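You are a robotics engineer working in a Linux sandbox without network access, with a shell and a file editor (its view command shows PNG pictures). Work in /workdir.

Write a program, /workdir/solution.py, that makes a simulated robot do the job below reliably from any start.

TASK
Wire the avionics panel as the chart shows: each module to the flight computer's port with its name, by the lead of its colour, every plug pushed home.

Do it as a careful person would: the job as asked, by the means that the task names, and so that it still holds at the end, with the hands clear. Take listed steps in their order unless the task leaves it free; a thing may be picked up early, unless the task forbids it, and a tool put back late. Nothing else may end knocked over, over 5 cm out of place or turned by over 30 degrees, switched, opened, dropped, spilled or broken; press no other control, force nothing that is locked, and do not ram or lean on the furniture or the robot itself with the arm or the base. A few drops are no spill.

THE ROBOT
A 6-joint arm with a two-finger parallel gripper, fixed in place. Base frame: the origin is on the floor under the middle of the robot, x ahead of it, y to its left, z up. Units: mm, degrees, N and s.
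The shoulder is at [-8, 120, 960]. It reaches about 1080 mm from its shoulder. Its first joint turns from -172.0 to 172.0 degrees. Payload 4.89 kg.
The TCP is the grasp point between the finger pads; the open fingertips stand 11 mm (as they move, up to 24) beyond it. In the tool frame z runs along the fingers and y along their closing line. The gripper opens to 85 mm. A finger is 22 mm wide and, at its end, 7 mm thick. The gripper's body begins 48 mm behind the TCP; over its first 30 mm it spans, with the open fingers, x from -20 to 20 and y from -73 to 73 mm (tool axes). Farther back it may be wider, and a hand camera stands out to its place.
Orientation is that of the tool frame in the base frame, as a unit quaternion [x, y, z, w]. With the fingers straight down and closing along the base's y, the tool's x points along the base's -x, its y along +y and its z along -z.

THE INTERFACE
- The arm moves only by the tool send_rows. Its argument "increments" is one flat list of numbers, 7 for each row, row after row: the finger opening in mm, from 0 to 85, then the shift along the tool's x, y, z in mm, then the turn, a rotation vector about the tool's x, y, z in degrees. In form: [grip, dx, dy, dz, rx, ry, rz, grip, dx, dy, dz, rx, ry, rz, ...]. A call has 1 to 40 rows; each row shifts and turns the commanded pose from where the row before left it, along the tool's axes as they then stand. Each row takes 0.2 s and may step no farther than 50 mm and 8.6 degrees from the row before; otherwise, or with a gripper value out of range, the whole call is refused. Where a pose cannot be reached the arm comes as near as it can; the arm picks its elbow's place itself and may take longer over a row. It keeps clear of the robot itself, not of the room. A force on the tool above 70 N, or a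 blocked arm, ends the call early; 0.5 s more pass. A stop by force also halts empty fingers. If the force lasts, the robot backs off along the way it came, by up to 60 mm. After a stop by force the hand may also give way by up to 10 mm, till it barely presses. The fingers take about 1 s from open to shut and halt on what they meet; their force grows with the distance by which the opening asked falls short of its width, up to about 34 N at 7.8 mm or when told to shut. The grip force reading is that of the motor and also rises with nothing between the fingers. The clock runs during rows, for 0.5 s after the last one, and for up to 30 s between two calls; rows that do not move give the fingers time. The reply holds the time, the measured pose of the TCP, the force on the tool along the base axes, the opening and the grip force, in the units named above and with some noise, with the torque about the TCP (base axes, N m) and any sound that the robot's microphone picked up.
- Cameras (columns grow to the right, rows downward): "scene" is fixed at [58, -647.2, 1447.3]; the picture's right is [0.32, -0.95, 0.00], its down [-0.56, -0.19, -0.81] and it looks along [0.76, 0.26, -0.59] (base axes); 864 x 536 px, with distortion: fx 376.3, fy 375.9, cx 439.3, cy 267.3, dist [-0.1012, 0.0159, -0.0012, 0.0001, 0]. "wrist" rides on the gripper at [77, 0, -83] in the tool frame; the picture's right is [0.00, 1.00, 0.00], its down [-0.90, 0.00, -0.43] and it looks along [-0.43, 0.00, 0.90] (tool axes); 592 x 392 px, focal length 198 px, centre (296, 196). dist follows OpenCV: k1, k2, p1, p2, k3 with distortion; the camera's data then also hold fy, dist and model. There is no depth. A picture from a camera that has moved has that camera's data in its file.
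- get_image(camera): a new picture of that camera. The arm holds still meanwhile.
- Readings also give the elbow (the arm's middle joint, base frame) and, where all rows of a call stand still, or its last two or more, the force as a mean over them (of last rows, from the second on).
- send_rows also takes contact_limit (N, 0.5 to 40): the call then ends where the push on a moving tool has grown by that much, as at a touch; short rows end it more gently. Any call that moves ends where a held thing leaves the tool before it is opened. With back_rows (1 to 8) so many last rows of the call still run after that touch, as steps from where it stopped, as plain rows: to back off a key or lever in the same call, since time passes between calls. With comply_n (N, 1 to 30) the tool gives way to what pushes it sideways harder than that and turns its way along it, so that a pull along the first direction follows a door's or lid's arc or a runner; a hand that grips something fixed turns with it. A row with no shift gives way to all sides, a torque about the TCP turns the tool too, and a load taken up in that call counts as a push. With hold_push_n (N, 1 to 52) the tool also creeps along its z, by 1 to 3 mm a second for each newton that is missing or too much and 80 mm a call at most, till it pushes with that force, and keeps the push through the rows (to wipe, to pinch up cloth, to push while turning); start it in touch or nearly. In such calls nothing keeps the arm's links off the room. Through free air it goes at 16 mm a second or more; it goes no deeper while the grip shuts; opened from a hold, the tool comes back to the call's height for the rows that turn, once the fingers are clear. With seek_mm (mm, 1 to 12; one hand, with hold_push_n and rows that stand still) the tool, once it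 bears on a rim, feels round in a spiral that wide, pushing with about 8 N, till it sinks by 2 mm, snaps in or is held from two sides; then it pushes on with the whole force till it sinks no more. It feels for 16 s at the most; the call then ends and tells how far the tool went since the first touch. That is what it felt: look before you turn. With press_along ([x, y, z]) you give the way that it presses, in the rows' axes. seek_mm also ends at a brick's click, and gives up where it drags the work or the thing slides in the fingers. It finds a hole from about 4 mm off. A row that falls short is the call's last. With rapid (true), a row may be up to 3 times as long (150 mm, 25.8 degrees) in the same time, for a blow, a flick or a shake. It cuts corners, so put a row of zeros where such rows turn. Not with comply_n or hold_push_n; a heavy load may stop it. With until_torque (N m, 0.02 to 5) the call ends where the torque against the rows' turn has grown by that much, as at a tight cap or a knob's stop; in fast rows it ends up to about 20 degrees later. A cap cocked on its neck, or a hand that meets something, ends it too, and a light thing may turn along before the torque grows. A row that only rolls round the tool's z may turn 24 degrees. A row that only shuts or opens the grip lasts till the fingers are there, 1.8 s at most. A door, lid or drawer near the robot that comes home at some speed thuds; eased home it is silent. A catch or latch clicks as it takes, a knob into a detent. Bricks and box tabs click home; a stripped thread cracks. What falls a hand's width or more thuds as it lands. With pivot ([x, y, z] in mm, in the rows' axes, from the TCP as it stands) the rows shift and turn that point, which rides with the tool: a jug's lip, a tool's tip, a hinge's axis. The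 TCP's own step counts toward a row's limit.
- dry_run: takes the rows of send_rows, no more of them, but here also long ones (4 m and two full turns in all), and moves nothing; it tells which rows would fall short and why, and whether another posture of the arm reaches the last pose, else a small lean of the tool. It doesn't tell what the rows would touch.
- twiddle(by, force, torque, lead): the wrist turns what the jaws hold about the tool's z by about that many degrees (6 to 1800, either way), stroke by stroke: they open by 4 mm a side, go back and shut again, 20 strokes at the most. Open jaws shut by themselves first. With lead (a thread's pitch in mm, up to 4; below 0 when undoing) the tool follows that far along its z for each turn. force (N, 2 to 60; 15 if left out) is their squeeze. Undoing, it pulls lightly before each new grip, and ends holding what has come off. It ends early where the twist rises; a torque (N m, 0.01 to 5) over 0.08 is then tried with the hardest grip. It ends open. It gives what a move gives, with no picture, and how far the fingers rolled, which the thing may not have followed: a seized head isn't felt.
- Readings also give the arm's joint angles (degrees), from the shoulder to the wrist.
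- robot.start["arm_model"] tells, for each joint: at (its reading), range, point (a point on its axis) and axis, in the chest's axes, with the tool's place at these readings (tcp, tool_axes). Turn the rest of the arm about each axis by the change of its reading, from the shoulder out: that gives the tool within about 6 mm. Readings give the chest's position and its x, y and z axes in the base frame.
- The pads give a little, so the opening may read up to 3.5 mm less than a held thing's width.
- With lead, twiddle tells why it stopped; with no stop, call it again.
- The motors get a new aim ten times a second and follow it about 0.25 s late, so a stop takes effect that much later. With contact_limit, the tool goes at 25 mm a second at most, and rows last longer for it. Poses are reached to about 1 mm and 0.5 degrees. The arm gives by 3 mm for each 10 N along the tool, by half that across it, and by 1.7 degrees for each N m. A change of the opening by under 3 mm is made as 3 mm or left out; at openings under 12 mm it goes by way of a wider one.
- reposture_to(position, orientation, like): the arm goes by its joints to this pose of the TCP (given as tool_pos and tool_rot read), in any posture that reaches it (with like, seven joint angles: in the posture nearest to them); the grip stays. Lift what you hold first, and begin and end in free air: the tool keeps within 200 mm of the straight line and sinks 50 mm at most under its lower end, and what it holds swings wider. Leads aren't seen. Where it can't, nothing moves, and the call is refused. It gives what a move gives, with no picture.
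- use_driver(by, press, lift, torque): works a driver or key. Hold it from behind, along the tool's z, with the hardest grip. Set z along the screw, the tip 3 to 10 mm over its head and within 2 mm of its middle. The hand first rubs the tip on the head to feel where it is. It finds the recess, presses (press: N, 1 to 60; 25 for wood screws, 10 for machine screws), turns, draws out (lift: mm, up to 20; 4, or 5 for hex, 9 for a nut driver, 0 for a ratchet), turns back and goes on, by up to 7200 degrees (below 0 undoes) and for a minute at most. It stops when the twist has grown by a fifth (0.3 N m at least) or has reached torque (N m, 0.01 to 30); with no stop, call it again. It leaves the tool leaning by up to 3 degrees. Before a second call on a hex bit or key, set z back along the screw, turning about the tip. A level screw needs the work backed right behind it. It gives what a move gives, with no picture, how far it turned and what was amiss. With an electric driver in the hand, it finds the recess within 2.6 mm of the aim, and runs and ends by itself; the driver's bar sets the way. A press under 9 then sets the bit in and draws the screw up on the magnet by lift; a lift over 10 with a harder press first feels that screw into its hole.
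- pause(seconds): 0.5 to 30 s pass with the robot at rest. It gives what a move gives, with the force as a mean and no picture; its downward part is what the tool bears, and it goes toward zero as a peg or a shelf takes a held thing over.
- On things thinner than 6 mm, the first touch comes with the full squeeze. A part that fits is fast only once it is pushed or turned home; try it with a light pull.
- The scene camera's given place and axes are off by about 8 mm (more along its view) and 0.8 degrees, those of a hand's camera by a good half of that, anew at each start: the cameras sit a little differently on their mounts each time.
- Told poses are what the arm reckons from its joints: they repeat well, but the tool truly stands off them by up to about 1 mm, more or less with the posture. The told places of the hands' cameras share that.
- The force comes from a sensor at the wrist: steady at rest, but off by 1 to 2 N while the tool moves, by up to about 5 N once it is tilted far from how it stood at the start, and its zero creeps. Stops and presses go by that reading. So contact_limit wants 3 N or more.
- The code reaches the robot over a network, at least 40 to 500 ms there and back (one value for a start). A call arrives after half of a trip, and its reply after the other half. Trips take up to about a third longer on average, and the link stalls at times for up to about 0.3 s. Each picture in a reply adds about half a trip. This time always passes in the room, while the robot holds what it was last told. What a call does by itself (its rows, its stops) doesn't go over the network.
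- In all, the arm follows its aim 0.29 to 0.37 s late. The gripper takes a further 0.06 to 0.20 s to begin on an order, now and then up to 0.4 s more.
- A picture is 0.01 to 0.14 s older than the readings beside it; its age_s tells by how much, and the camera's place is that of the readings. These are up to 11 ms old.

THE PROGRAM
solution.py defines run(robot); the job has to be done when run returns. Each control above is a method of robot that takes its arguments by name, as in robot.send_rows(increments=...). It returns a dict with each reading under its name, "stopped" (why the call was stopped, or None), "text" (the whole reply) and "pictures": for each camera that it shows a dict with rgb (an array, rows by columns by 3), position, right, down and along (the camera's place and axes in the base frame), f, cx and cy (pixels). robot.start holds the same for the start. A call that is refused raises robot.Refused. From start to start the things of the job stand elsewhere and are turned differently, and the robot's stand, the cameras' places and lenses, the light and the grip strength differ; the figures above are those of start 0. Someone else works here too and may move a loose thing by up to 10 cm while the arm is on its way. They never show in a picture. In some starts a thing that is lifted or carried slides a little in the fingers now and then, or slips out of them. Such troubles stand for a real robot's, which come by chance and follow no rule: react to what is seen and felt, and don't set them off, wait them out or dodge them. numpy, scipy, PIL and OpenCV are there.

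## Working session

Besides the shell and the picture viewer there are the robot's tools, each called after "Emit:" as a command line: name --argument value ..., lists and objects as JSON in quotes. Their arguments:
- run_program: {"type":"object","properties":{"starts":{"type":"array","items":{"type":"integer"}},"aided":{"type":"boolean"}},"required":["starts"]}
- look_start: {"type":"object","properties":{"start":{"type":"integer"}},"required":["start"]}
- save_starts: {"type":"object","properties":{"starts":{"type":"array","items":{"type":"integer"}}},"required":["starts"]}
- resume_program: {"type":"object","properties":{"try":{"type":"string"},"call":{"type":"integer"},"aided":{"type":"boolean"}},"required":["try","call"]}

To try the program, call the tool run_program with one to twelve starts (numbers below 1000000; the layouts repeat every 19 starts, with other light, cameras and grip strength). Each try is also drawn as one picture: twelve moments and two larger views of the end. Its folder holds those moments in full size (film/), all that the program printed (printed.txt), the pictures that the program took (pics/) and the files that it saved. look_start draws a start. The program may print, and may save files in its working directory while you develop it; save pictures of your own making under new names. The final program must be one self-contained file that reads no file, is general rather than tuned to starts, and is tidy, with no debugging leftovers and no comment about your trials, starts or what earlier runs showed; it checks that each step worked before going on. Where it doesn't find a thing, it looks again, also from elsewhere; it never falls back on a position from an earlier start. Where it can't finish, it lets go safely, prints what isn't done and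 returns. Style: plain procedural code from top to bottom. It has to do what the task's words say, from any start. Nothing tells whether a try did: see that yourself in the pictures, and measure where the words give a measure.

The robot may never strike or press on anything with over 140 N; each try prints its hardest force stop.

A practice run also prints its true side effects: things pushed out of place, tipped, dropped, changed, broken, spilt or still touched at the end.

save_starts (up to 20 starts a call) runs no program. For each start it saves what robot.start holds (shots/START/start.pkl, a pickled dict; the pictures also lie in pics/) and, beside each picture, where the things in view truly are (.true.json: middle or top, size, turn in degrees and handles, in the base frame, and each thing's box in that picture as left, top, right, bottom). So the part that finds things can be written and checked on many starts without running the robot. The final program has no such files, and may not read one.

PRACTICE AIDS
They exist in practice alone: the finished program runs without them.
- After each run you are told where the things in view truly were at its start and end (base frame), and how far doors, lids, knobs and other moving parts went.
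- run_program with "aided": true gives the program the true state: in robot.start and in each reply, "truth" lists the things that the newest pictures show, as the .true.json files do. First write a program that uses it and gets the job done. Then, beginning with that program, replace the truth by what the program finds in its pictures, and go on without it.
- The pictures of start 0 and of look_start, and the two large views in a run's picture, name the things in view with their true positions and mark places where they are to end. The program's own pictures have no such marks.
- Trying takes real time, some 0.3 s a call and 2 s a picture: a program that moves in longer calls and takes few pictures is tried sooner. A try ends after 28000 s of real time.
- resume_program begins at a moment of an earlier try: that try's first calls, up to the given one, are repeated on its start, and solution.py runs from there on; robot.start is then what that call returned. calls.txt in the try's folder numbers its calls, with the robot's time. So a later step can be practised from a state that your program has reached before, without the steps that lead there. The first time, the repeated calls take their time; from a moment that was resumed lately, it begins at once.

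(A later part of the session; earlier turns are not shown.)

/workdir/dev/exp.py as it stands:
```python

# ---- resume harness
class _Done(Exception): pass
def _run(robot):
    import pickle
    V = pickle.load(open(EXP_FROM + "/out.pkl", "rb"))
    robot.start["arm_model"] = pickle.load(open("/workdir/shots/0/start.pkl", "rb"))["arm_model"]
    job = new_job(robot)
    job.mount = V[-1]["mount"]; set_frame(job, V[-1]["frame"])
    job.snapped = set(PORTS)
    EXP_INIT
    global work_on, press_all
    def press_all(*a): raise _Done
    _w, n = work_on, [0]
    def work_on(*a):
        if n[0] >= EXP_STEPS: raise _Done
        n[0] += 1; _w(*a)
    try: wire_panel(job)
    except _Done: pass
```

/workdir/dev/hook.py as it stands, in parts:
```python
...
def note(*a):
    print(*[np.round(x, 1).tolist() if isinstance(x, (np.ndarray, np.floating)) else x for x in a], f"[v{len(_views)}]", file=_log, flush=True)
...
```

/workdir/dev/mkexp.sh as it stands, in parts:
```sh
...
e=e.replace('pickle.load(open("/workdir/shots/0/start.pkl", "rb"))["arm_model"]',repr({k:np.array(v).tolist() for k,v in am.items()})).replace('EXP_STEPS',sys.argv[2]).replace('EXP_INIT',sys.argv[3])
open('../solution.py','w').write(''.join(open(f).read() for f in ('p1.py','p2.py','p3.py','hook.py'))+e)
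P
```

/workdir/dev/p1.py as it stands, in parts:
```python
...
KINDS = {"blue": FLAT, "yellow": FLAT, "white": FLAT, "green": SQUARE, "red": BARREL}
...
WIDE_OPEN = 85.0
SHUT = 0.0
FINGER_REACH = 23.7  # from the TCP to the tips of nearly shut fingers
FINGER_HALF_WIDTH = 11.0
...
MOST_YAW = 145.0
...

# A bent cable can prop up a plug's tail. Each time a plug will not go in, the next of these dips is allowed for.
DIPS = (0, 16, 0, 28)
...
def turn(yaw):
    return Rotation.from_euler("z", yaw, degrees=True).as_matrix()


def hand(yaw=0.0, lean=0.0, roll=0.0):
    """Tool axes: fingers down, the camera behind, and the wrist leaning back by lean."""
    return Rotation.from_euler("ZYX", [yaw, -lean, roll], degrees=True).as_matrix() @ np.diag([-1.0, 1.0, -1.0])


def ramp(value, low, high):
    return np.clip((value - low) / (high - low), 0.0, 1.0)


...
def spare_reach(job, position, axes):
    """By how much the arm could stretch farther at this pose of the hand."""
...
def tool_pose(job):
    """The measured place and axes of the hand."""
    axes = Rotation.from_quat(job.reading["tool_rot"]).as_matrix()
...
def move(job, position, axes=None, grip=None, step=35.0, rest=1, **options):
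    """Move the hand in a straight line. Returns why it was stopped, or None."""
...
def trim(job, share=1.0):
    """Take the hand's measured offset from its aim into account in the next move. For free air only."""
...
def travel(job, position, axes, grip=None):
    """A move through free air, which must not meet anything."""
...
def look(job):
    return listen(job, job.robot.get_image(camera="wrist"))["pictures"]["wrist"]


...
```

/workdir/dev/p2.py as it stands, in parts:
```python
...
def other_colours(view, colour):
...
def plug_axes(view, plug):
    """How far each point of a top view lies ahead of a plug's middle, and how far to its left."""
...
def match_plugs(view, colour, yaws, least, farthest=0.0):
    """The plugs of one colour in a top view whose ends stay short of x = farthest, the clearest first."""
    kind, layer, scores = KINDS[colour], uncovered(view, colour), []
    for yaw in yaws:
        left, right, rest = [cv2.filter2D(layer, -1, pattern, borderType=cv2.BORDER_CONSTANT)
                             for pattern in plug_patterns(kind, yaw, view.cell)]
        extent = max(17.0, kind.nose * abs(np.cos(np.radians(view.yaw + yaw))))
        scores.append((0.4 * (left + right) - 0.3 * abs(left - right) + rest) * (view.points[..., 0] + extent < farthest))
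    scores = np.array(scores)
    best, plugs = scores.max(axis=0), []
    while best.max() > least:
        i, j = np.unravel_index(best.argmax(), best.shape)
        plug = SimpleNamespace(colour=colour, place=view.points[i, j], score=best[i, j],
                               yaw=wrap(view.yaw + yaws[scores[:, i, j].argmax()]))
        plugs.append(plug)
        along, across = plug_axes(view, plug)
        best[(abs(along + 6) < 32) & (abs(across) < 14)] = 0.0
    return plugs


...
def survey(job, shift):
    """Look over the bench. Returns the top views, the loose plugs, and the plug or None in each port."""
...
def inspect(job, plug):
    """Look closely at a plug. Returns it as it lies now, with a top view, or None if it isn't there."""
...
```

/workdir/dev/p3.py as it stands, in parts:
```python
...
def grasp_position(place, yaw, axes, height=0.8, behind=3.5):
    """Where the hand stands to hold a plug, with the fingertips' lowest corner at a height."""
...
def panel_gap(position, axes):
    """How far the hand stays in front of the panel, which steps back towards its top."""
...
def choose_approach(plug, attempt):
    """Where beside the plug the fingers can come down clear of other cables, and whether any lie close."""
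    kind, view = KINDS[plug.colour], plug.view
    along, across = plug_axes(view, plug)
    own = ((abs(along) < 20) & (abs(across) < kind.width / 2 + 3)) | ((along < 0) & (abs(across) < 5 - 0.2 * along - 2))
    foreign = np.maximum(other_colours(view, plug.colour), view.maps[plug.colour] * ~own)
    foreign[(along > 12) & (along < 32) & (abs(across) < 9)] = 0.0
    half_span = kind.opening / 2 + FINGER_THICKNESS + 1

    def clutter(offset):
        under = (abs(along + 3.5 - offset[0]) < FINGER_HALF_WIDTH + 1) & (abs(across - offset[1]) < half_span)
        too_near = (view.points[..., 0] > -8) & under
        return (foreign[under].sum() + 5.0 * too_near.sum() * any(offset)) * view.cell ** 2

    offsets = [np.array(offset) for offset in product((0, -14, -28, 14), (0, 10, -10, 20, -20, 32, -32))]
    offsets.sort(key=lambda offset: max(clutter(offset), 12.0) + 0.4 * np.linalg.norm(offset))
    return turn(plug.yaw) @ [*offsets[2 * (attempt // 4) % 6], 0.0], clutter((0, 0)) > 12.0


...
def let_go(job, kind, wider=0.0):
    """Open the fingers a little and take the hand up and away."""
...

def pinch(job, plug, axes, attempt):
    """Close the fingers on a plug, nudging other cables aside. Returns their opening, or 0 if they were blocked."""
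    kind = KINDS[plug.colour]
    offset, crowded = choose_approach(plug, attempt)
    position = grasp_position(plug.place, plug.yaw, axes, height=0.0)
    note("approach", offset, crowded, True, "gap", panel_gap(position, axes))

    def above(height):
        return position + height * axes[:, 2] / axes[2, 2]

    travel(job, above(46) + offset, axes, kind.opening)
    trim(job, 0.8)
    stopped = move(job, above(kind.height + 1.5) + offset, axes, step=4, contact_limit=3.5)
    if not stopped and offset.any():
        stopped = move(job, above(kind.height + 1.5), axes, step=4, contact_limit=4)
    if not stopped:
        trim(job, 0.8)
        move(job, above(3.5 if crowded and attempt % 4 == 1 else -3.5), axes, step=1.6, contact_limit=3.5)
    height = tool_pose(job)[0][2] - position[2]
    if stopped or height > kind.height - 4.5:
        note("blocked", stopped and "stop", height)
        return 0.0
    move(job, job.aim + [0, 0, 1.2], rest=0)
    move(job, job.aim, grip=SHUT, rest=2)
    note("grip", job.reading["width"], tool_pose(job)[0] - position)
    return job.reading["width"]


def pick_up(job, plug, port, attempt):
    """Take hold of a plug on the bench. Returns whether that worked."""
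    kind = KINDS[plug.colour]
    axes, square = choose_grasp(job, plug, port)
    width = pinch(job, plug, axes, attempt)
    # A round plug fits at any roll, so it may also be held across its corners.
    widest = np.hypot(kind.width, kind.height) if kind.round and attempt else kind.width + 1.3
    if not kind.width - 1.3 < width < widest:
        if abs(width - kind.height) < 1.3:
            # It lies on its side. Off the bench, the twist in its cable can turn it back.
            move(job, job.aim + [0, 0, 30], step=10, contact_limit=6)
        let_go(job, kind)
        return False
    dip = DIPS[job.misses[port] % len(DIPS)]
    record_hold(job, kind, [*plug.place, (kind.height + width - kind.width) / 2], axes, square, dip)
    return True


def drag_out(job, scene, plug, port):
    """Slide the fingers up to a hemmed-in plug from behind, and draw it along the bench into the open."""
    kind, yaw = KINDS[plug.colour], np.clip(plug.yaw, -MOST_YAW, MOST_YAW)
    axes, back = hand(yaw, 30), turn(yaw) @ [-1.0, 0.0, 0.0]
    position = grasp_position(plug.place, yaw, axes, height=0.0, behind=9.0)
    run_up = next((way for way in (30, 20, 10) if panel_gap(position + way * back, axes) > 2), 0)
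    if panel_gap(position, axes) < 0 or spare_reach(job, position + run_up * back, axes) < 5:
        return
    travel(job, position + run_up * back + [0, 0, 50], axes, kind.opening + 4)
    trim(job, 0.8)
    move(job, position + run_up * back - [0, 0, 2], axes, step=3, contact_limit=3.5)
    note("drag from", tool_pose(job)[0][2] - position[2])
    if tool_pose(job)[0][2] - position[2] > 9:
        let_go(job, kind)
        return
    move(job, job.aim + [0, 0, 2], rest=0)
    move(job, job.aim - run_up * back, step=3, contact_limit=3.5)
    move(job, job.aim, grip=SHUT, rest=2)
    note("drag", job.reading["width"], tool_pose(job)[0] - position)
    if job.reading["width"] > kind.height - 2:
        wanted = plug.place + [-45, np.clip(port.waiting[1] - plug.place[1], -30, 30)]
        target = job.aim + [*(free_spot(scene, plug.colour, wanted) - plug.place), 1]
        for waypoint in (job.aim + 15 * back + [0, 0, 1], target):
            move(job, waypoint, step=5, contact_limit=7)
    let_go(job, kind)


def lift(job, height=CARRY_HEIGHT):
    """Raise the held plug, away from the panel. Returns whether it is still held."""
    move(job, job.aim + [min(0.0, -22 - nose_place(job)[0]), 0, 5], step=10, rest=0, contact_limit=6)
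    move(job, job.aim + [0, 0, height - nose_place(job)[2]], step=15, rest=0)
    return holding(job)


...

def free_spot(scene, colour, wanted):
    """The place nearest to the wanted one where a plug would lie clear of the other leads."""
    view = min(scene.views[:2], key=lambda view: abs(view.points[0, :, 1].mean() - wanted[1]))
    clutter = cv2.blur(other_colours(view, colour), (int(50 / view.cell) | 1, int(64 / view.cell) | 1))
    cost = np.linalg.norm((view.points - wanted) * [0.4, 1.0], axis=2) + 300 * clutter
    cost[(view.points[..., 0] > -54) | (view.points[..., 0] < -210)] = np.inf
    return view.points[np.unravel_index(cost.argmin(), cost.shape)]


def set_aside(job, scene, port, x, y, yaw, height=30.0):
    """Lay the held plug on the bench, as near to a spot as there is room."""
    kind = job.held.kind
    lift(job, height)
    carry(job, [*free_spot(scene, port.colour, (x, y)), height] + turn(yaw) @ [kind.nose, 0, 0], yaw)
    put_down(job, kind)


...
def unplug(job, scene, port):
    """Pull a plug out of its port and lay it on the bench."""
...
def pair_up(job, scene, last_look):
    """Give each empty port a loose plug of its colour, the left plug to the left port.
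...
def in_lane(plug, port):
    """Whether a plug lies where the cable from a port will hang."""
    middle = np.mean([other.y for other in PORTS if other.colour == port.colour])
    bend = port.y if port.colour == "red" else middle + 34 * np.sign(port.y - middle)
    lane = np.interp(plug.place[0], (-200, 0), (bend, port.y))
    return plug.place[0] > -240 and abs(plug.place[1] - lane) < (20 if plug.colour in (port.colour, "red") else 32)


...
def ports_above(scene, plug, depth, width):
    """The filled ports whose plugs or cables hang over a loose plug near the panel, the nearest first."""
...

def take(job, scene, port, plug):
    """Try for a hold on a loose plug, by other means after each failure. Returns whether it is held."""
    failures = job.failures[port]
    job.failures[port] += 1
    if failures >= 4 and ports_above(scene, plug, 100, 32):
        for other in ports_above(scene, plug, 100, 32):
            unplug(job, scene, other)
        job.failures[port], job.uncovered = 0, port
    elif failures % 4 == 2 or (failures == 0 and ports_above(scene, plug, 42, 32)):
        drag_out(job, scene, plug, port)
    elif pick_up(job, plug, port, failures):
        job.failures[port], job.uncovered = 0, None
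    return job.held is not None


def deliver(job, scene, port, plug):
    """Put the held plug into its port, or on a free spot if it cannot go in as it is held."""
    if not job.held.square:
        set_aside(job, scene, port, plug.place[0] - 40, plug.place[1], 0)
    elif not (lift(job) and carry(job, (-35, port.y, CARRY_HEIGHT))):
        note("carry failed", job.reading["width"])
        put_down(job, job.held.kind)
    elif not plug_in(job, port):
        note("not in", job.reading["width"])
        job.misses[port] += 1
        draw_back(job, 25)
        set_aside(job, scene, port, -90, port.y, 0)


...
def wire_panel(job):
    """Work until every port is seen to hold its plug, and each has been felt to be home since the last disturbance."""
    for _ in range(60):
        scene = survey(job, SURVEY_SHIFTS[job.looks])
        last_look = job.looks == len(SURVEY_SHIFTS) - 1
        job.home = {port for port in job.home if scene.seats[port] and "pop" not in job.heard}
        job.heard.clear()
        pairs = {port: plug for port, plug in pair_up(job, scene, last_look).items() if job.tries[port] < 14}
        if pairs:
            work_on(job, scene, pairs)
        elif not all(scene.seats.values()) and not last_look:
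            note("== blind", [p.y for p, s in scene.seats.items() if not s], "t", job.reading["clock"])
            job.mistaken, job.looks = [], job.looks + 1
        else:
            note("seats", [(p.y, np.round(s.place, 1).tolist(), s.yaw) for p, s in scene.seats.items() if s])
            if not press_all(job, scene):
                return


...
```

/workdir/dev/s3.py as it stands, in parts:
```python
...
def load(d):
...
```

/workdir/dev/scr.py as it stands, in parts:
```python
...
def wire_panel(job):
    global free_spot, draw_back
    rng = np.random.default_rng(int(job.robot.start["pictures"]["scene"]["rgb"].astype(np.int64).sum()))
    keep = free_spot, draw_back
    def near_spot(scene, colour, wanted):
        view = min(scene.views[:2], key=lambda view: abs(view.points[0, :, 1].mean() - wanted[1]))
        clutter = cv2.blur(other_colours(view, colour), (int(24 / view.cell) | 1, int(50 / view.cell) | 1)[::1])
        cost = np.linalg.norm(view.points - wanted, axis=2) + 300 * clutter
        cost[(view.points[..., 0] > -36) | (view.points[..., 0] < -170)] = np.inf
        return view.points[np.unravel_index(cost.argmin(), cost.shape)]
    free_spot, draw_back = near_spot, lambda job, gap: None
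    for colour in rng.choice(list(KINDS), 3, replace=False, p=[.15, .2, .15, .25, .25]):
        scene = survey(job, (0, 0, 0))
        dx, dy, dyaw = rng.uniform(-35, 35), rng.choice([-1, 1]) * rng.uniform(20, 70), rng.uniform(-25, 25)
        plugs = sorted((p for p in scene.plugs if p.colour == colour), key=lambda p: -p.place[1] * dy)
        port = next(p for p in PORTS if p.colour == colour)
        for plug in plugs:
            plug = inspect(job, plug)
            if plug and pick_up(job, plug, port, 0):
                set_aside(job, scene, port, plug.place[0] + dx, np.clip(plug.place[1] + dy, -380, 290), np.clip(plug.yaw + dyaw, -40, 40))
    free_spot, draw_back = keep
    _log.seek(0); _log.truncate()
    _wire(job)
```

```bash
cd /workdir/dev; mkdir -p bak8; cp p1.py p2.py p3.py bak8/; python3 - <<'E'
s=open('p2.py').read()
s=s.replace('''        extent = max(17.0, kind.nose * abs(np.cos(np.radians(view.yaw + yaw))))
        scores.append((0.4 * (left + right) - 0.3 * abs(left - right) + rest) * (view.points[..., 0] + extent < farthest))
''','''        facing = np.cos(np.radians(view.yaw + yaw))
        score = 0.4 * (left + right) - 0.3 * abs(left - right) + rest - 0.06 * (1 - facing)
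        scores.append(score * (view.points[..., 0] + max(17.0, kind.nose * abs(facing)) < farthest))
''')
s=s.replace("best[(abs(along + 6) < 32) & (abs(across) < 14)] = 0.0","best[(abs(along + 6) < 32) & (abs(across) < 11)] = 0.0")
open('p2.py','w').write(s)
s=open('p3.py').read()
a=s.index('def drag_out'); b=s.index('def lift(')
s=s[:a]+'''def cable_spots(plug):
    """Places on the cable behind a plug where the fingers could take it, the one with most room first."""
    along, across = plug_axes(plug.view, plug)
    own, anything = plug.view.maps[plug.colour], other_colours(plug.view, None)
    spots, aside = [], 0.0
    for back in range(28, 61, 4):
        cable = own * (abs(along + back) < 2.5) * (abs(across - aside) < 6)
        if cable.sum() > 4:
            aside = (cable * across).sum() / cable.sum()
        under = (abs(along + back) < FINGER_HALF_WIDTH + 1) & (abs(abs(across - aside) - CABLE_OPENING / 2 - 3.5) < 5)
        if back > 32:
            spots.append((anything[under].sum() + back + 60 * (cable.sum() <= 4), back, aside))
    return [plug.place + turn(plug.yaw)[:2, :2] @ [-back, aside] for _, back, aside in sorted(spots)]


def tow(job, scene, plug, port, attempt):
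    """Take a hemmed-in plug by its cable, and draw it along the bench into the open."""
    kind, yaw = KINDS[plug.colour], np.clip(plug.yaw, -MOST_YAW, MOST_YAW)
    spots = cable_spots(plug)
    spot = spots[3 * (attempt // 4) % len(spots)]
    holds = [(grasp_position(spot, yaw, hand(yaw, lean), 0.0, 0.0), hand(yaw, lean)) for lean in range(0, 31, 10)]
    holds = [hold for hold in holds if panel_gap(*hold) > 2 and spare_reach(job, *hold) > 10]
    if not holds:
        return
    position, axes = holds[0]
    travel(job, position + [0, 0, 50], axes, CABLE_OPENING)
    trim(job, 0.8)
    move(job, position - [0, 0, 3.5], axes, step=2.5, contact_limit=5)
    note("drag from", tool_pose(job)[0][2] - position[2], spot)
    if tool_pose(job)[0][2] - position[2] < 7:
        move(job, job.aim + [0, 0, 1], rest=0)
        move(job, job.aim, grip=SHUT, rest=2)
        note("drag", job.reading["width"], tool_pose(job)[0] - position)
        if job.reading["width"] > 0.8:
            way = free_spot(scene, port, plug.place + [-40 * (plug.place[0] > -60), 0], plug) - plug.place
            note("way", way)
            for waypoint in (job.aim + [-12 * (plug.place[0] > -60), 0, 2], job.aim + [*way, 2]):
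                move(job, waypoint, step=5, contact_limit=7)
    let_go(job, kind, wider=CABLE_OPENING - kind.opening)


'''+s[b:]
s=s.replace('''def free_spot(scene, colour, wanted):
    """The place nearest to the wanted one where a plug would lie clear of the other leads."""
    view = min(scene.views[:2], key=lambda view: abs(view.points[0, :, 1].mean() - wanted[1]))
    clutter = cv2.blur(other_colours(view, colour), (int(50 / view.cell) | 1, int(64 / view.cell) | 1))
    cost = np.linalg.norm((view.points - wanted) * [0.4, 1.0], axis=2) + 300 * clutter
''','''def free_spot(scene, port, wanted, stuck=None):
    """The place nearest to the wanted one where a port's plug would lie clear of the other plugs and leads.

    For a plug that is stuck, it is well away from where that lies."""
    view = min(scene.views[:2], key=lambda view: abs(view.points[0, :, 1].mean() - wanted[1]))
    clutter = cv2.blur(other_colours(view, port.colour), (int(50 / view.cell) | 1, int(64 / view.cell) | 1))
    cost = np.linalg.norm((view.points - wanted) * [0.4, 1.0], axis=2) + 300 * clutter
    for other in scene.plugs:
        if other is not scene.pairs.get(port):
            cost += 100 * ramp(np.linalg.norm((view.points - other.place) * [0.7, 1.0], axis=2), 50, 25)
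    if stuck:
        cost += 100 * ramp(np.linalg.norm(view.points - stuck.place, axis=2), 35, 20)
''')
s=s.replace("free_spot(scene, port.colour, (x, y))","free_spot(scene, port, (x, y))")
s=s.replace("        drag_out(job, scene, plug, port)","        tow(job, scene, plug, port, failures)")
s=s.replace("(20 if plug.colour in (port.colour, \"red\") else 32)","(20 if slim else 32)")
s=s.replace("    return plug.place[0] > -240 and abs(","    slim = plug.colour in (port.colour, \"red\") and plug.place[0] < -50\n    return plug.place[0] > -240 and abs(")
s=s.replace('''        pairs = {port: plug for port, plug in pair_up(job, scene, last_look).items() if job.tries[port] < 14}
''','''        scene.pairs = pair_up(job, scene, last_look)
        pairs = {port: plug for port, plug in scene.pairs.items() if job.tries[port] < 14}
''')
open('p3.py','w').write(s)
s=open('p1.py').read()
s=s.replace("SHUT = 0.0\n","CABLE_OPENING = 13.0\nSHUT = 0.0\n")
open('p1.py','w').write(s)
E
cat > mkres.py <<'E'
import sys,pickle,re,numpy as np
# mkres.py steps init run:view ... -> harness that resumes at the survey before that view; prints the call numbers
steps,init=sys.argv[1:3]; T={}
for a in sys.argv[3:]:
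    d,n=a.split(':'); n=int(n); V=pickle.load(open(f'../runs/{d}/out.pkl','rb'))
    calls=[l.split() for l in open(f'../runs/{d}/calls.txt') if 'get_image' in l]
    c=calls[len(calls)-len(V)+n-2]; print(d,'call',c[0],c[1])
    T[float(c[1])]=(V[-1]['mount'].tolist(),V[-1]['frame'].tolist())
am=pickle.load(open('/workdir/shots/0/start.pkl','rb'))['arm_model']
e=open('exp.py').read()
e=e.replace('V = pickle.load(open(EXP_FROM + "/out.pkl", "rb"))','T = %r; k = min(T, key=lambda k: abs(k - robot.start["clock"])); V = [dict(mount=np.array(T[k][0]), frame=np.array(T[k][1]))]'%T)
e=e.replace('pickle.load(open("/workdir/shots/0/start.pkl", "rb"))["arm_model"]',repr({k:np.array(v).tolist() for k,v in am.items()})).replace('EXP_STEPS',steps).replace('EXP_INIT',init)
open('../solution.py','w').write(''.join(open(f).read() for f in ('p1.py','p2.py','p3.py','hook.py'))+e)
E
python3 lg.py ../runs/036_start5008 ../runs/036_start5001 | grep -v " home " | cut -c1-140; python3 mkres.py 4 "job.failures.update({p: 2 for p in PORTS})" 036_start5000:38 036_start5007:47 031_start1008:38
```

```text
# ../runs/036_start5008
== white -36  [-81.0,-373.0] -40 t 557.5 [v44] approach [5.9,8.1,0.0] T T blocked None 11.1
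== white -36  [-83.0,-375.0] -40 t 582.2 [v47] approach [6.4,7.7,0.0] T T blocked None 11.1
== white -36  [-83.0,-375.0] -40 t 607.3 [v50] drag from 1.2 drag 2.4 [-10.3,8.5,2.8]
== white -36  [-83.0,-375.0] -40 t 637.5 [v53] approach [6.4,7.7,0.0] T T blocked None 11.2
== white -36  [-83.0,-375.0] -40 t 662.3 [v56] approach [17.2,-1.3,0.0] T T blocked None 11.4
== white -36  [-89.0,-373.0] -40 t 688.1 [v59] approach [17.2,-1.3,0.0] T T blocked None 11.2
== white -36  [-89.0,-373.0] -40 t 713.7 [v62] drag from 1.2 drag 16.7 [-1.6,1.9,3.8]
seats 10 [(-72, [-2.8, -1.5], -2.0), (-140, [-2.8, -1.5], -2.0)] P216:0.3 P140:0.3 P72:0.2 P36:0.2 P0:0.1 P-36:0.2 P-72:0.2 P-140:0.2 P-216:
seats 10 []
# ../runs/036_start5001
== yellow 140 move [-55.0,82.0] 40 t 286.2 [v26] approach [-6.4,7.7,0.0] T T blocked None 11.0
== yellow 140 move [-55.0,82.0] 40 t 314.1 [v29] approach [-6.9,7.2,0.0] T T blocked None 10.9
== yellow 140 move [-53.0,82.0] 40 t 342.1 [v32] drag from 0.9 drag 2.9 [-0.0,-0.6,3.1]
== yellow 72  [-31.0,82.0] 10 t 376.0 [v35] approach [1.7,-9.8,0.0] T T gap 8.8 blocked None 11.1
== yellow 72  [-31.0,82.0] 10 t 403.9 [v38] approach [1.7,-9.8,0.0] T T gap 9.0 blocked None 11.1
== yellow 72  [-33.0,84.0] 10 t 430.9 [v41] drag from 2.5 drag 3.2 [-18.0,-3.8,4.4]
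== yellow 72  [-23.0,68.0] -10 t 463.2 [v44] approach [-2.4,-9.7,0.0] T T gap 4.7 blocked None 11.1
== yellow 72  [-23.0,70.0] -10 t 490.6 [v47] approach [-17.3,-17.3,0.0] T T gap 6.3 blocked stop 10.8
== yellow 72  [-23.0,72.0] -10 t 517.8 [v50] approach [-16.0,-18.4,0.0] T T gap 6.2 blocked None 11.0
== yellow 72  [-23.0,72.0] -10 t 546.1 [v53] drag from 0.9 drag 3.2 [-11.1,1.5,5.5]
== yellow 72  [-21.0,66.0] -20 t 579.3 [v56] approach [-16.2,-5.8,0.0] T T gap 4.9 blocked None 10.8
== yellow 72  [-23.0,68.0] -10 t 607.2 [v59] approach [-7.7,-31.0,0.0] T T gap 5.7 w0.0 z6.1
== yellow 72  [-23.0,102.0] 0 t 641.0 [v62] approach [-29.3,-18.0,0.0] T T gap 2.7 blocked stop 11.5
== yellow 72  [-23.0,102.0] 0 t 667.0 [v65] drag from 4.2 drag 16.6 [-2.5,-0.2,6.6]
== red -292 move [-37.0,-32.0] 10 t 937.7 [v80] gap 9.2 w13.1 z2.5
seats 10 [] P216:0.3 P140:0.1 P72:0.3 P36:0.2 P0:0.5 P-36:0.3 P-72:0.3 P-140:0.3 P-216:0.6 P-292:0.4
seats 10 [(-72, [-2.8, -2.2], -4.0)]
036_start5000 call 249 476.5
036_start5007 call 262 497.1
031_start1008 call 246 496.5
```

Emit:
resume_program --try "036_start5000" --call 249

```text
start 5000: the program ran to its end; ended at 579 s after 54 calls; force stops 0; side effects: none; picture: runs/037_start5000/film.png
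truly, at the start (base frame, mm): blue lead middle [635.0, 353.0, 743.0]; blue plug middle [762.0, 340.0, 745.0], turned -109.0 degrees; blue plug middle [745.0, 287.0, 745.0], turned -109.0 degrees; yellow lead middle [717.0, 253.0, 743.0]; yellow plug middle [847.0, 266.0, 745.0], turned -103.0 degrees; yellow plug middle [834.0, 211.0, 745.0], turned -103.0 degrees; green lead middle [674.0, -137.0, 743.0]; green plug middle [793.0, -98.0, 746.0], turned -76.0 degrees; green plug middle [806.0, -152.0, 746.0], turned -76.0 degrees; white lead middle [597.0, -203.0, 742.0]; white plug middle [720.0, -168.0, 745.0], turned -87.0 degrees; white plug middle [723.0, -224.0, 745.0], turned -87.0 degrees; red lead middle [689.0, 64.0, 743.0]; red plug middle [824.0, 62.0, 746.0], turned -109.0 degrees; red plug middle [796.0, -19.0, 746.0], turned -109.0 degrees
truly, at the end (base frame, mm): blue lead middle [752.0, 213.0, 759.0]; blue plug middle [869.0, 305.0, 774.0], turned -90.0 degrees; blue plug middle [869.0, 125.0, 774.0], turned -90.0 degrees; yellow lead middle [748.0, 179.0, 757.0]; yellow plug middle [869.0, 229.0, 774.0], turned -90.0 degrees; yellow plug middle [869.0, 161.0, 774.0], turned -90.0 degrees; green lead middle [666.0, -241.0, 744.0]; green plug middle [779.0, -205.0, 746.0], turned -66.0 degrees; green plug middle [794.0, -217.0, 746.0], turned -60.0 degrees; white lead middle [592.0, -252.0, 742.0]; white plug middle [718.0, -215.0, 745.0], turned -81.0 degrees; white plug middle [715.0, -267.0, 745.0], turned -82.0 degrees; red lead middle [714.0, 72.0, 749.0]; red plug middle [870.0, 88.0, 774.0], turned -90.0 degrees; red plug middle [796.0, -19.0, 746.0], turned -109.0 degrees; wiring chart middle [1115.0, 118.0, 873.0], turned -86.0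 degrees
real 134 cpu 26
```

Emit:
resume_program --try "036_start5007" --call 262

```text
start 5007: the program ran to its end; ended at 668 s after 85 calls; force stops 0; side effects: none; picture: runs/038_start5007/film.png
truly, at the start (base frame, mm): blue lead middle [780.0, 406.0, 743.0]; blue plug middle [904.0, 376.0, 745.0], turned -116.0 degrees; blue plug middle [879.0, 326.0, 745.0], turned -116.0 degrees; yellow lead middle [710.0, 180.0, 744.0]; yellow plug middle [838.0, 208.0, 745.0], turned -85.0 degrees; yellow plug middle [830.0, 159.0, 745.0], turned -86.0 degrees; green lead middle [710.0, -137.0, 744.0]; green plug middle [813.0, -56.0, 746.0], turned -64.0 degrees; green plug middle [835.0, -107.0, 746.0], turned -63.0 degrees; white lead middle [666.0, -157.0, 744.0]; white plug middle [800.0, -176.0, 745.0], turned -106.0 degrees; white plug middle [766.0, -227.0, 745.0], turned -109.0 degrees; red lead middle [769.0, 100.0, 743.0]; red plug middle [904.0, 110.0, 746.0], turned -103.0 degrees; red plug middle [883.0, 26.0, 746.0], turned -105.0 degrees
truly, at the end (base frame, mm): blue lead middle [780.0, 406.0, 743.0]; blue plug middle [904.0, 376.0, 745.0], turned -116.0 degrees; blue plug middle [879.0, 326.0, 745.0], turned -116.0 degrees; yellow lead middle [800.0, 172.0, 757.0]; yellow plug middle [919.0, 229.0, 774.0], turned -90.0 degrees; yellow plug middle [919.0, 161.0, 774.0], turned -90.0 degrees; green lead middle [712.0, -139.0, 745.0]; green plug middle [813.0, -56.0, 746.0], turned -64.0 degrees; green plug middle [835.0, -107.0, 746.0], turned -63.0 degrees; white lead middle [662.0, -174.0, 744.0]; white plug middle [774.0, -213.0, 745.0], turned -116.0 degrees; white plug middle [765.0, -261.0, 745.0],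 turned -122.0 degrees; red lead middle [798.0, 127.0, 751.0]; red plug middle [920.0, 88.0, 774.0], turned -90.0 degrees; red plug middle [899.0, 61.0, 746.0], turned -111.0 degrees; wiring chart middle [1136.0, 133.0, 873.0], turned -95.0 degrees
real 246 cpu 28
```

Emit:
resume_program --try "031_start1008" --call 246

```text
start 1008: the program ran to its end; ended at 589 s after 44 calls; force stops 0; side effects: none; picture: runs/039_start1008/film.png
truly, at the start (base frame, mm): blue lead middle [576.0, 302.0, 743.0]; blue plug middle [701.0, 277.0, 745.0], turned -114.0 degrees; blue plug middle [678.0, 226.0, 745.0], turned -114.0 degrees; yellow lead middle [622.0, 168.0, 742.0]; yellow plug middle [743.0, 220.0, 745.0], turned -91.0 degrees; yellow plug middle [742.0, 164.0, 745.0], turned -91.0 degrees; green lead middle [546.0, -34.0, 743.0]; green plug middle [676.0, -28.0, 746.0], turned -100.0 degrees; green plug middle [666.0, -83.0, 746.0], turned -100.0 degrees; white lead middle [587.0, -254.0, 743.0]; white plug middle [713.0, -230.0, 745.0], turned -92.0 degrees; white plug middle [711.0, -286.0, 745.0], turned -92.0 degrees; red lead middle [628.0, -37.0, 747.0]; red plug middle [753.0, 11.0, 746.0], turned -89.0 degrees; red plug middle [754.0, -75.0, 746.0], turned -89.0 degrees
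truly, at the end (base frame, mm): blue lead middle [652.0, 163.0, 758.0]; blue plug middle [769.0, 255.0, 774.0], turned -90.0 degrees; blue plug middle [769.0, 74.0, 774.0], turned -90.0 degrees; yellow lead middle [651.0, 118.0, 757.0]; yellow plug middle [769.0, 179.0, 774.0], turned -90.0 degrees; yellow plug middle [769.0, 111.0, 774.0], turned -90.0 degrees; green lead middle [648.0, -70.0, 753.0]; green plug middle [772.0, -34.0, 774.0], turned -90.0 degrees; green plug middle [771.0, -102.0, 774.0], turned -90.0 degrees; white lead middle [652.0, -89.0, 758.0]; white plug middle [770.0, 2.0, 774.0], turned -90.0 degrees; white plug middle [769.0, -178.0, 774.0], turned -90.0 degrees; red lead middle [666.0, -108.0, 762.0]; red plug middle [770.0, 38.0, 774.0], turned -90.0 degrees; red plug middle [770.0, -254.0, 774.0], turned -90.0 degrees; wiring chart middle [994.0, -67.0, 873.0], turned -97.0 degrees
real 132 cpu 17
```

```bash
cd /workdir/dev; python3 lg.py ../runs/03[789]_* | cut -c1-200
```

```text
# ../runs/037_start5000
== green -72  [-107.0,-297.0] 20 t 482.0 [v2] drag from 11.5 [-138.8,-308.8]
== green -72  [-107.0,-297.0] 20 t 503.6 [v5] approach [-4.1,9.1,0.0] T T blocked None 14.1
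== green -72  [-107.0,-297.0] 20 t 528.4 [v8] approach [8.7,14.8,0.0] T T blocked None 13.9
== green -72  [-107.0,-297.0] 20 t 553.8 [v11] approach [8.7,14.8,0.0] T T blocked None 13.9
# ../runs/038_start5007
== yellow 72  [-91.0,62.0] 30 t 502.8 [v2] drag from 4.6 [-122.3,39.2] drag 3.0 [0.6,-0.6,4.8] way [-35.9,-4.2]
== yellow 72  [-117.0,58.0] 60 t 533.8 [v5] approach [8.7,-5.0,0.0] T T w17.1 z5.9 p0.8>4.9 home 9.9 T d -0.1
== yellow 140  [-67.0,124.0] 20 t 585.7 [v8] drag from 1.5 [-98.5,111.3] drag 2.7 [0.0,-0.2,2.4] way [-35.5,0.4]
== yellow 140  [-101.0,128.0] 30 t 616.9 [v11]  w16.7 z2.3 p1.7>4.8 home 9.1 T d -0.3
# ../runs/039_start1008
== red -292  [-31.0,-127.0] 0 t 501.9 [v2] drag from 3.6 [-67.9,-124.0] drag 1.7 [0.5,-0.7,4.5] way [-27.0,23.0]
== red -292  [-49.0,-103.0] 0 t 532.7 [v5]  w12.8 z2.3 p4.0>7.1 home 9.3 T d -0.4
seats 10 []
```

```bash
cd /workdir/dev; python3 - <<'E'
s=open('p3.py').read()
a=s.index('def take('); b=s.index('def deliver(')
s=s[:a]+'''def tow_neighbour(job, scene, port, plug, attempt):
    """Tow away the loose plug next to one that can't be taken, or else that plug itself."""
    gaps = {other: np.linalg.norm(loose.place - plug.place) for other, loose in scene.pairs.items() if other != port}
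    near = sorted((other for other in gaps if gaps[other] < 65), key=gaps.get)
    if near:
        port = near[attempt % len(near)]
        plug = inspect(job, scene.pairs[port])
    if plug:
        tow(job, scene, plug, port, attempt + (not near))


def take(job, scene, port, plug):
    """Try for a hold on a loose plug, by other means after each failure. Returns whether it is held."""
    if not job.failures[port] and ports_above(scene, plug, 42, 32):
        job.failures[port] = MEANS.index("tow")
    means, attempt = MEANS[job.failures[port] % len(MEANS)], job.failures[port] // 4
    job.failures[port] += 1
    if means == "unplug" and ports_above(scene, plug, 100, 32):
        for other in ports_above(scene, plug, 100, 32):
            unplug(job, scene, other)
        job.failures[port], job.uncovered = 0, port
    elif means in ("unplug", "tow neighbour"):
        tow_neighbour(job, scene, port, plug, attempt)
    elif means == "tow":
        tow(job, scene, plug, port, attempt)
    elif pick_up(job, plug, port, attempt, means == "pinch again"):
        job.failures[port], job.uncovered = 0, None
    return job.held is not None


'''+s[b:]
s=s.replace("offsets[2 * (attempt // 4) % 6]","offsets[2 * attempt % 6]")
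s=s.replace("spot = spots[3 * (attempt // 4) % len(spots)]","spot = spots[3 * attempt % len(spots)]")
s=s.replace("def pinch(job, plug, axes, attempt):","def pinch(job, plug, axes, attempt, again):")
s=s.replace("move(job, above(3.5 if crowded and attempt % 4 == 1 else -3.5), axes,","move(job, above(3.5 if crowded and again else -3.5), axes,")
s=s.replace("def pick_up(job, plug, port, attempt):","def pick_up(job, plug, port, attempt, again):")
s=s.replace("width = pinch(job, plug, axes, attempt)","width = pinch(job, plug, axes, attempt, again)")
s=s.replace("if kind.round and attempt else","if kind.round and (attempt or again) else")
s=s.replace("job.tries[port] < 14","job.tries[port] < 18")
s=s.replace("for _ in range(60):","for _ in range(80):")
open('p3.py','w').write(s)
s=open('p1.py').read()
s=s.replace("# A bent cable can prop",'''# What to try, in turn, to get hold of a plug.
MEANS = ("pinch", "tow", "pinch again", "tow neighbour", "pinch", "tow", "pinch again", "unplug")

# A bent cable can prop''')
open('p1.py','w').write(s)
s=open('scr.py').read()
s=s.replace("pick_up(job, plug, port, 0)","pick_up(job, plug, port, 0, False)").replace("def near_spot(scene, colour, wanted):","def near_spot(scene, port, wanted):\n        colour = port.colour")
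open('scr.py','w').write(s)
E
python3 mkres.py 6 "pass" 036_start5000:38 036_start5001:26 036_start5008:44
```

```text
036_start5000 call 249 476.5
036_start5001 call 140 281.7
036_start5008 call 298 553.7
```

Emit:
resume_program --try "036_start5000" --call 249

```text
start 5000: the program ran to its end; ended at 708 s after 109 calls; force stops 0; side effects: none; picture: runs/040_start5000/film.png
truly, at the start (base frame, mm): blue lead middle [635.0, 353.0, 743.0]; blue plug middle [762.0, 340.0, 745.0], turned -109.0 degrees; blue plug middle [745.0, 287.0, 745.0], turned -109.0 degrees; yellow lead middle [717.0, 253.0, 743.0]; yellow plug middle [847.0, 266.0, 745.0], turned -103.0 degrees; yellow plug middle [834.0, 211.0, 745.0], turned -103.0 degrees; green lead middle [674.0, -137.0, 743.0]; green plug middle [793.0, -98.0, 746.0], turned -76.0 degrees; green plug middle [806.0, -152.0, 746.0], turned -76.0 degrees; white lead middle [597.0, -203.0, 742.0]; white plug middle [720.0, -168.0, 745.0], turned -87.0 degrees; white plug middle [723.0, -224.0, 745.0], turned -87.0 degrees; red lead middle [689.0, 64.0, 743.0]; red plug middle [824.0, 62.0, 746.0], turned -109.0 degrees; red plug middle [796.0, -19.0, 746.0], turned -109.0 degrees
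truly, at the end (base frame, mm): blue lead middle [752.0, 213.0, 759.0]; blue plug middle [869.0, 305.0, 774.0], turned -90.0 degrees; blue plug middle [869.0, 125.0, 774.0], turned -90.0 degrees; yellow lead middle [748.0, 179.0, 757.0]; yellow plug middle [869.0, 229.0, 774.0], turned -90.0 degrees; yellow plug middle [869.0, 161.0, 774.0], turned -90.0 degrees; green lead middle [748.0, -1.0, 757.0]; green plug middle [872.0, 16.0, 774.0], turned -90.0 degrees; green plug middle [872.0, -52.0, 774.0], turned -90.0 degrees; white lead middle [610.0, -254.0, 743.0]; white plug middle [727.0, -163.0, 745.0], turned -63.0 degrees; white plug middle [730.0, -290.0, 745.0], turned -80.0 degrees; red lead middle [716.0, 76.0, 749.0]; red plug middle [870.0, 88.0, 774.0], turned -90.0 degrees; red plug middle [796.0, -19.0, 746.0], turned -109.0 degrees; wiring chart middle [1115.0, 118.0, 873.0], turned -86.0 degrees
real 238 cpu 39
```

Emit:
resume_program --try "036_start5001" --call 140

```text
start 5001: the program ran to its end; ended at 484 s after 90 calls; force stops 0; side effects: none; picture: runs/041_start5001/film.png
truly, at the start (base frame, mm): blue lead middle [447.0, 382.0, 742.0]; blue plug middle [571.0, 412.0, 745.0], turned -89.0 degrees; blue plug middle [572.0, 356.0, 745.0], turned -89.0 degrees; yellow lead middle [564.0, 227.0, 743.0]; yellow plug middle [669.0, 301.0, 745.0], turned -65.0 degrees; yellow plug middle [688.0, 252.0, 745.0], turned -67.0 degrees; green lead middle [546.0, -81.0, 743.0]; green plug middle [651.0, -3.0, 746.0], turned -67.0 degrees; green plug middle [671.0, -55.0, 746.0], turned -63.0 degrees; white lead middle [469.0, -181.0, 743.0]; white plug middle [536.0, -78.0, 745.0], turned -52.0 degrees; white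 plug middle [595.0, -126.0, 745.0], turned -55.0 degrees; red lead middle [550.0, 170.0, 744.0]; red plug middle [675.0, 197.0, 746.0], turned -95.0 degrees; red plug middle [682.0, 124.0, 746.0], turned -92.0 degrees
truly, at the end (base frame, mm): blue lead middle [447.0, 382.0, 742.0]; blue plug middle [571.0, 412.0, 745.0], turned -89.0 degrees; blue plug middle [572.0, 356.0, 745.0], turned -89.0 degrees; yellow lead middle [509.0, 170.0, 744.0]; yellow plug middle [600.0, 242.0, 746.0], turned -67.0 degrees; yellow plug middle [589.0, 266.0, 745.0], turned -32.0 degrees; green lead middle [544.0, -79.0, 743.0]; green plug middle [651.0, -3.0, 746.0], turned -67.0 degrees; green plug middle [671.0, -55.0, 746.0], turned -66.0 degrees; white lead middle [497.0, -227.0, 743.0]; white plug middle [567.0, -128.0, 745.0], turned -51.0 degrees; white plug middle [625.0, -175.0, 745.0], turned -60.0 degrees; red lead middle [584.0, 162.0, 750.0]; red plug middle [719.0, 188.0, 775.0], turned -90.0 degrees; red plug middle [699.0, 156.0, 746.0], turned -73.0 degrees; wiring chart middle [959.0, 38.0, 873.0], turned -96.0 degrees
real 187 cpu 42
```

Emit:
resume_program --try "036_start5008" --call 298

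```text
start 5008: the program ran to its end; ended at 781 s after 107 calls; force stops 0; side effects: none; picture: runs/042_start5008/film.png
truly, at the start (base frame, mm): blue lead middle [664.0, 370.0, 743.0]; blue plug middle [790.0, 386.0, 745.0], turned -94.0 degrees; blue plug middle [786.0, 330.0, 745.0], turned -97.0 degrees; yellow lead middle [716.0, 298.0, 744.0]; yellow plug middle [844.0, 312.0, 745.0], turned -96.0 degrees; yellow plug middle [837.0, 256.0, 745.0], turned -94.0 degrees; green lead middle [710.0, 31.0, 743.0]; green plug middle [837.0, 62.0, 746.0], turned -89.0 degrees; green plug middle [838.0, 6.0, 746.0], turned -89.0 degrees; white lead middle [730.0, -99.0, 743.0]; white plug middle [854.0, -130.0, 745.0], turned -117.0 degrees; white plug middle [829.0, -180.0, 745.0], turned -117.0 degrees; red lead middle [776.0, 207.0, 743.0]; red plug middle [910.0, 192.0, 746.0], turned -117.0 degrees; red plug middle [875.0, 114.0, 746.0], turned -114.0 degrees
truly, at the end (base frame, mm): blue lead middle [802.0, 313.0, 760.0]; blue plug middle [919.0, 404.0, 774.0], turned -90.0 degrees; blue plug middle [920.0, 224.0, 774.0], turned -90.0 degrees; yellow lead middle [797.0, 301.0, 756.0]; yellow plug middle [919.0, 328.0, 773.0], turned -90.0 degrees; yellow plug middle [920.0, 260.0, 774.0], turned -90.0 degrees; green lead middle [797.0, 75.0, 756.0]; green plug middle [922.0, 116.0, 774.0], turned -90.0 degrees; green plug middle [922.0, 48.0, 774.0], turned -90.0 degrees; white lead middle [802.0, 61.0, 759.0]; white plug middle [920.0, 152.0, 774.0], turned -90.0 degrees; white plug middle [919.0, -28.0, 774.0], turned -90.0 degrees; red lead middle [815.0, 43.0, 760.0]; red plug middle [920.0, 188.0, 774.0], turned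 -90.0 degrees; red plug middle [920.0, -104.0, 774.0], turned -90.0 degrees; wiring chart middle [1158.0, 164.0, 873.0], turned -96.0 degrees
real 299 cpu 29
```

```bash
cd /workdir/dev; python3 lg.py ../runs/04[012]_* | cut -c1-200
```

```text
# ../runs/040_start5000
== green -72  [-107.0,-297.0] 20 t 482.1 [v2] approach [-4.1,9.1,0.0] T T blocked None 14.0
== green -72  [-107.0,-297.0] 20 t 505.7 [v5] drag from 11.3 [-138.8,-308.9]
== green -72  [-107.0,-297.0] 20 t 530.0 [v8] approach [-4.1,9.1,0.0] T T blocked None 13.7
== green -72  [-107.0,-297.0] 20 t 555.6 [v11] drag from 1.3 [-125.1,-325.4] drag 2.9 [-0.0,-0.2,2.7] way [35.0,-24.9]
== green -72  [-95.0,-295.0] 10 t 589.4 [v15] approach [2.4,-9.7,0.0] F T w16.0 z2.3 p1.4>8.9 home 13.3 T d 0.1
== green -140  [-65.0,-329.0] -10 t 650.0 [v18]  w16.0 z2.2 p1.7>8.8 home 13.4 T d 0.2
# ../runs/041_start5001
== yellow 140 move [-55.0,82.0] 40 t 288.3 [v2] approach [-6.4,7.7,0.0] T T blocked None 11.1
== yellow 140 move [-55.0,82.0] 40 t 316.3 [v5] drag from 6.6 [-86.6,52.8] drag 1.6 [0.4,0.3,7.3] way [-42.8,1.4]
== yellow 72  [-83.0,78.0] 30 t 351.4 [v8] approach [4.4,-9.0,0.0] T T blocked None 11.2
== yellow 72  [-83.0,78.0] 30 t 379.3 [v11] drag from 4.9 [-123.3,60.2] drag 3.2 [-0.2,0.2,5.8] way [28.0,-22.0]
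== yellow 140 move [-71.0,78.0] 50 t 413.9 [v14] approach [-7.7,6.4,0.0] T T blocked None 11.1
== yellow 140 move [-71.0,78.0] 50 t 442.9 [v17] drag from 4.4 [-100.6,40.1] drag 3.2 [0.6,-0.4,4.8] way [-77.1,-5.7]
# ../runs/042_start5008
== white -36  [-81.0,-373.0] -40 t 558.8 [v2] approach [5.9,8.1,0.0] T T blocked None 11.4
== white -36  [-81.0,-373.0] -40 t 583.6 [v5] drag from 1.8 [-108.8,-350.1] drag 2.7 [-0.8,-0.4,3.0] way [25.4,25.2]
== white -36  [-57.0,-347.0] -40 t 614.9 [v8]  w16.7 z2.5 p2.2>4.8 home 9.1 T d 0.2
== white -216  [-109.0,-343.0] -70 t 674.7 [v11]  w16.7 z2.5 p2.5>4.6 home 8.9 T d 0.3
== red -292  [-65.0,-105.0] -20 t 725.8 [v14]  w12.7 z2.7 p3.7>5.6 home 9.3 T d 0.5
seats 10 [(-72, [-2.8, -1.5], -2.0)]
```

```bash
cd /workdir/dev; python3 v5.py 041_start5001 2 8 14 17
```

```text
(no output)
```

View /tmp/m1.png

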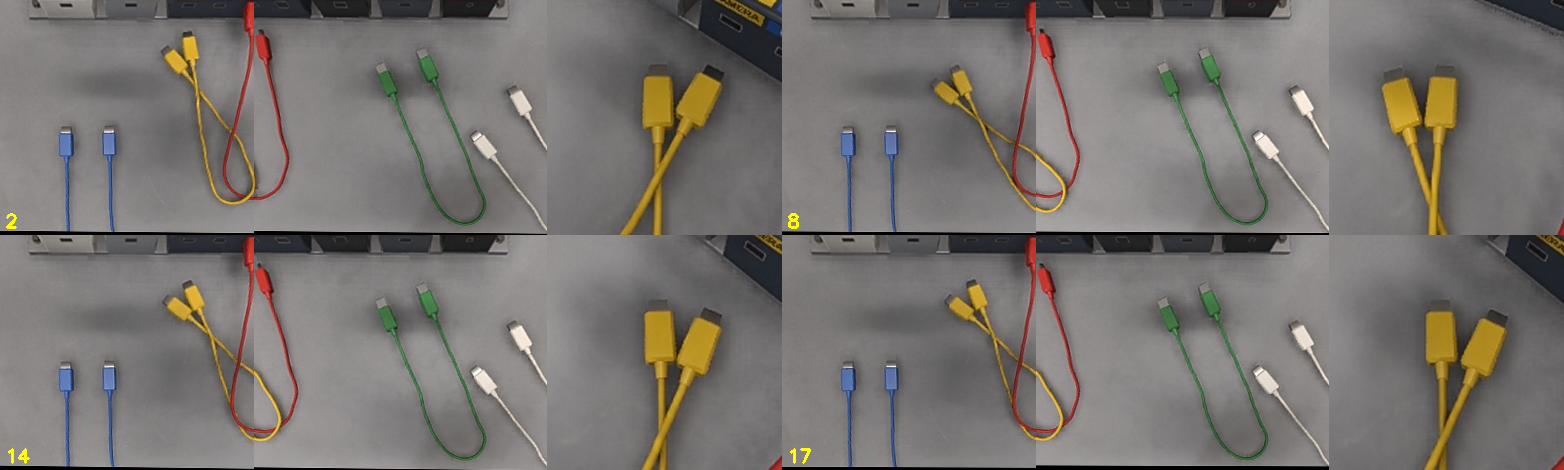

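```bash
cd /workdir/dev; mkdir -p bak9; cp p1.py p2.py p3.py bak9/; python3 - <<'E'
s=open('scr.py').read()
s=s.replace('''        cost[(view''','''        if first: cost[(view.points[..., 1] - first[0][1]) * np.sign(dy) > -42] += 500
        cost[(view''')
s=s.replace('''        return view.points[np.unravel_index(cost.argmin(), cost.shape)]''','''        first.append(view.points[np.unravel_index(cost.argmin(), cost.shape)])
        return first[-1]''')
s=s.replace('''        scene = survey(job, (0, 0, 0))
''','''        scene = survey(job, (0, 0, 0)); first = []
''')
open('scr.py','w').write(s)
E
cat scr.py | sed -n 5,22p; cat p1.py p2.py p3.py hook.py scr.py > ../solution.py
```

```text
    global free_spot, draw_back
    rng = np.random.default_rng(int(job.robot.start["pictures"]["scene"]["rgb"].astype(np.int64).sum()))
    keep = free_spot, draw_back
    def near_spot(scene, port, wanted):
        colour = port.colour
        view = min(scene.views[:2], key=lambda view: abs(view.points[0, :, 1].mean() - wanted[1]))
        clutter = cv2.blur(other_colours(view, colour), (int(24 / view.cell) | 1, int(50 / view.cell) | 1)[::1])
        cost = np.linalg.norm(view.points - wanted, axis=2) + 300 * clutter
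        if first: cost[(view.points[..., 1] - first[0][1]) * np.sign(dy) > -42] += 500
        cost[(view.points[..., 0] > -36) | (view.points[..., 0] < -170)] = np.inf
        first.append(view.points[np.unravel_index(cost.argmin(), cost.shape)])
        return first[-1]
    free_spot, draw_back = near_spot, lambda job, gap: None
    for colour in rng.choice(list(KINDS), 3, replace=False, p=[.15, .2, .15, .25, .25]):
        scene = survey(job, (0, 0, 0)); first = []
        dx, dy, dyaw = rng.uniform(-35, 35), rng.choice([-1, 1]) * rng.uniform(20, 70), rng.uniform(-25, 25)
        plugs = sorted((p for p in scene.plugs if p.colour == colour), key=lambda p: -p.place[1] * dy)
        port = next(p for p in PORTS if p.colour == colour)
```

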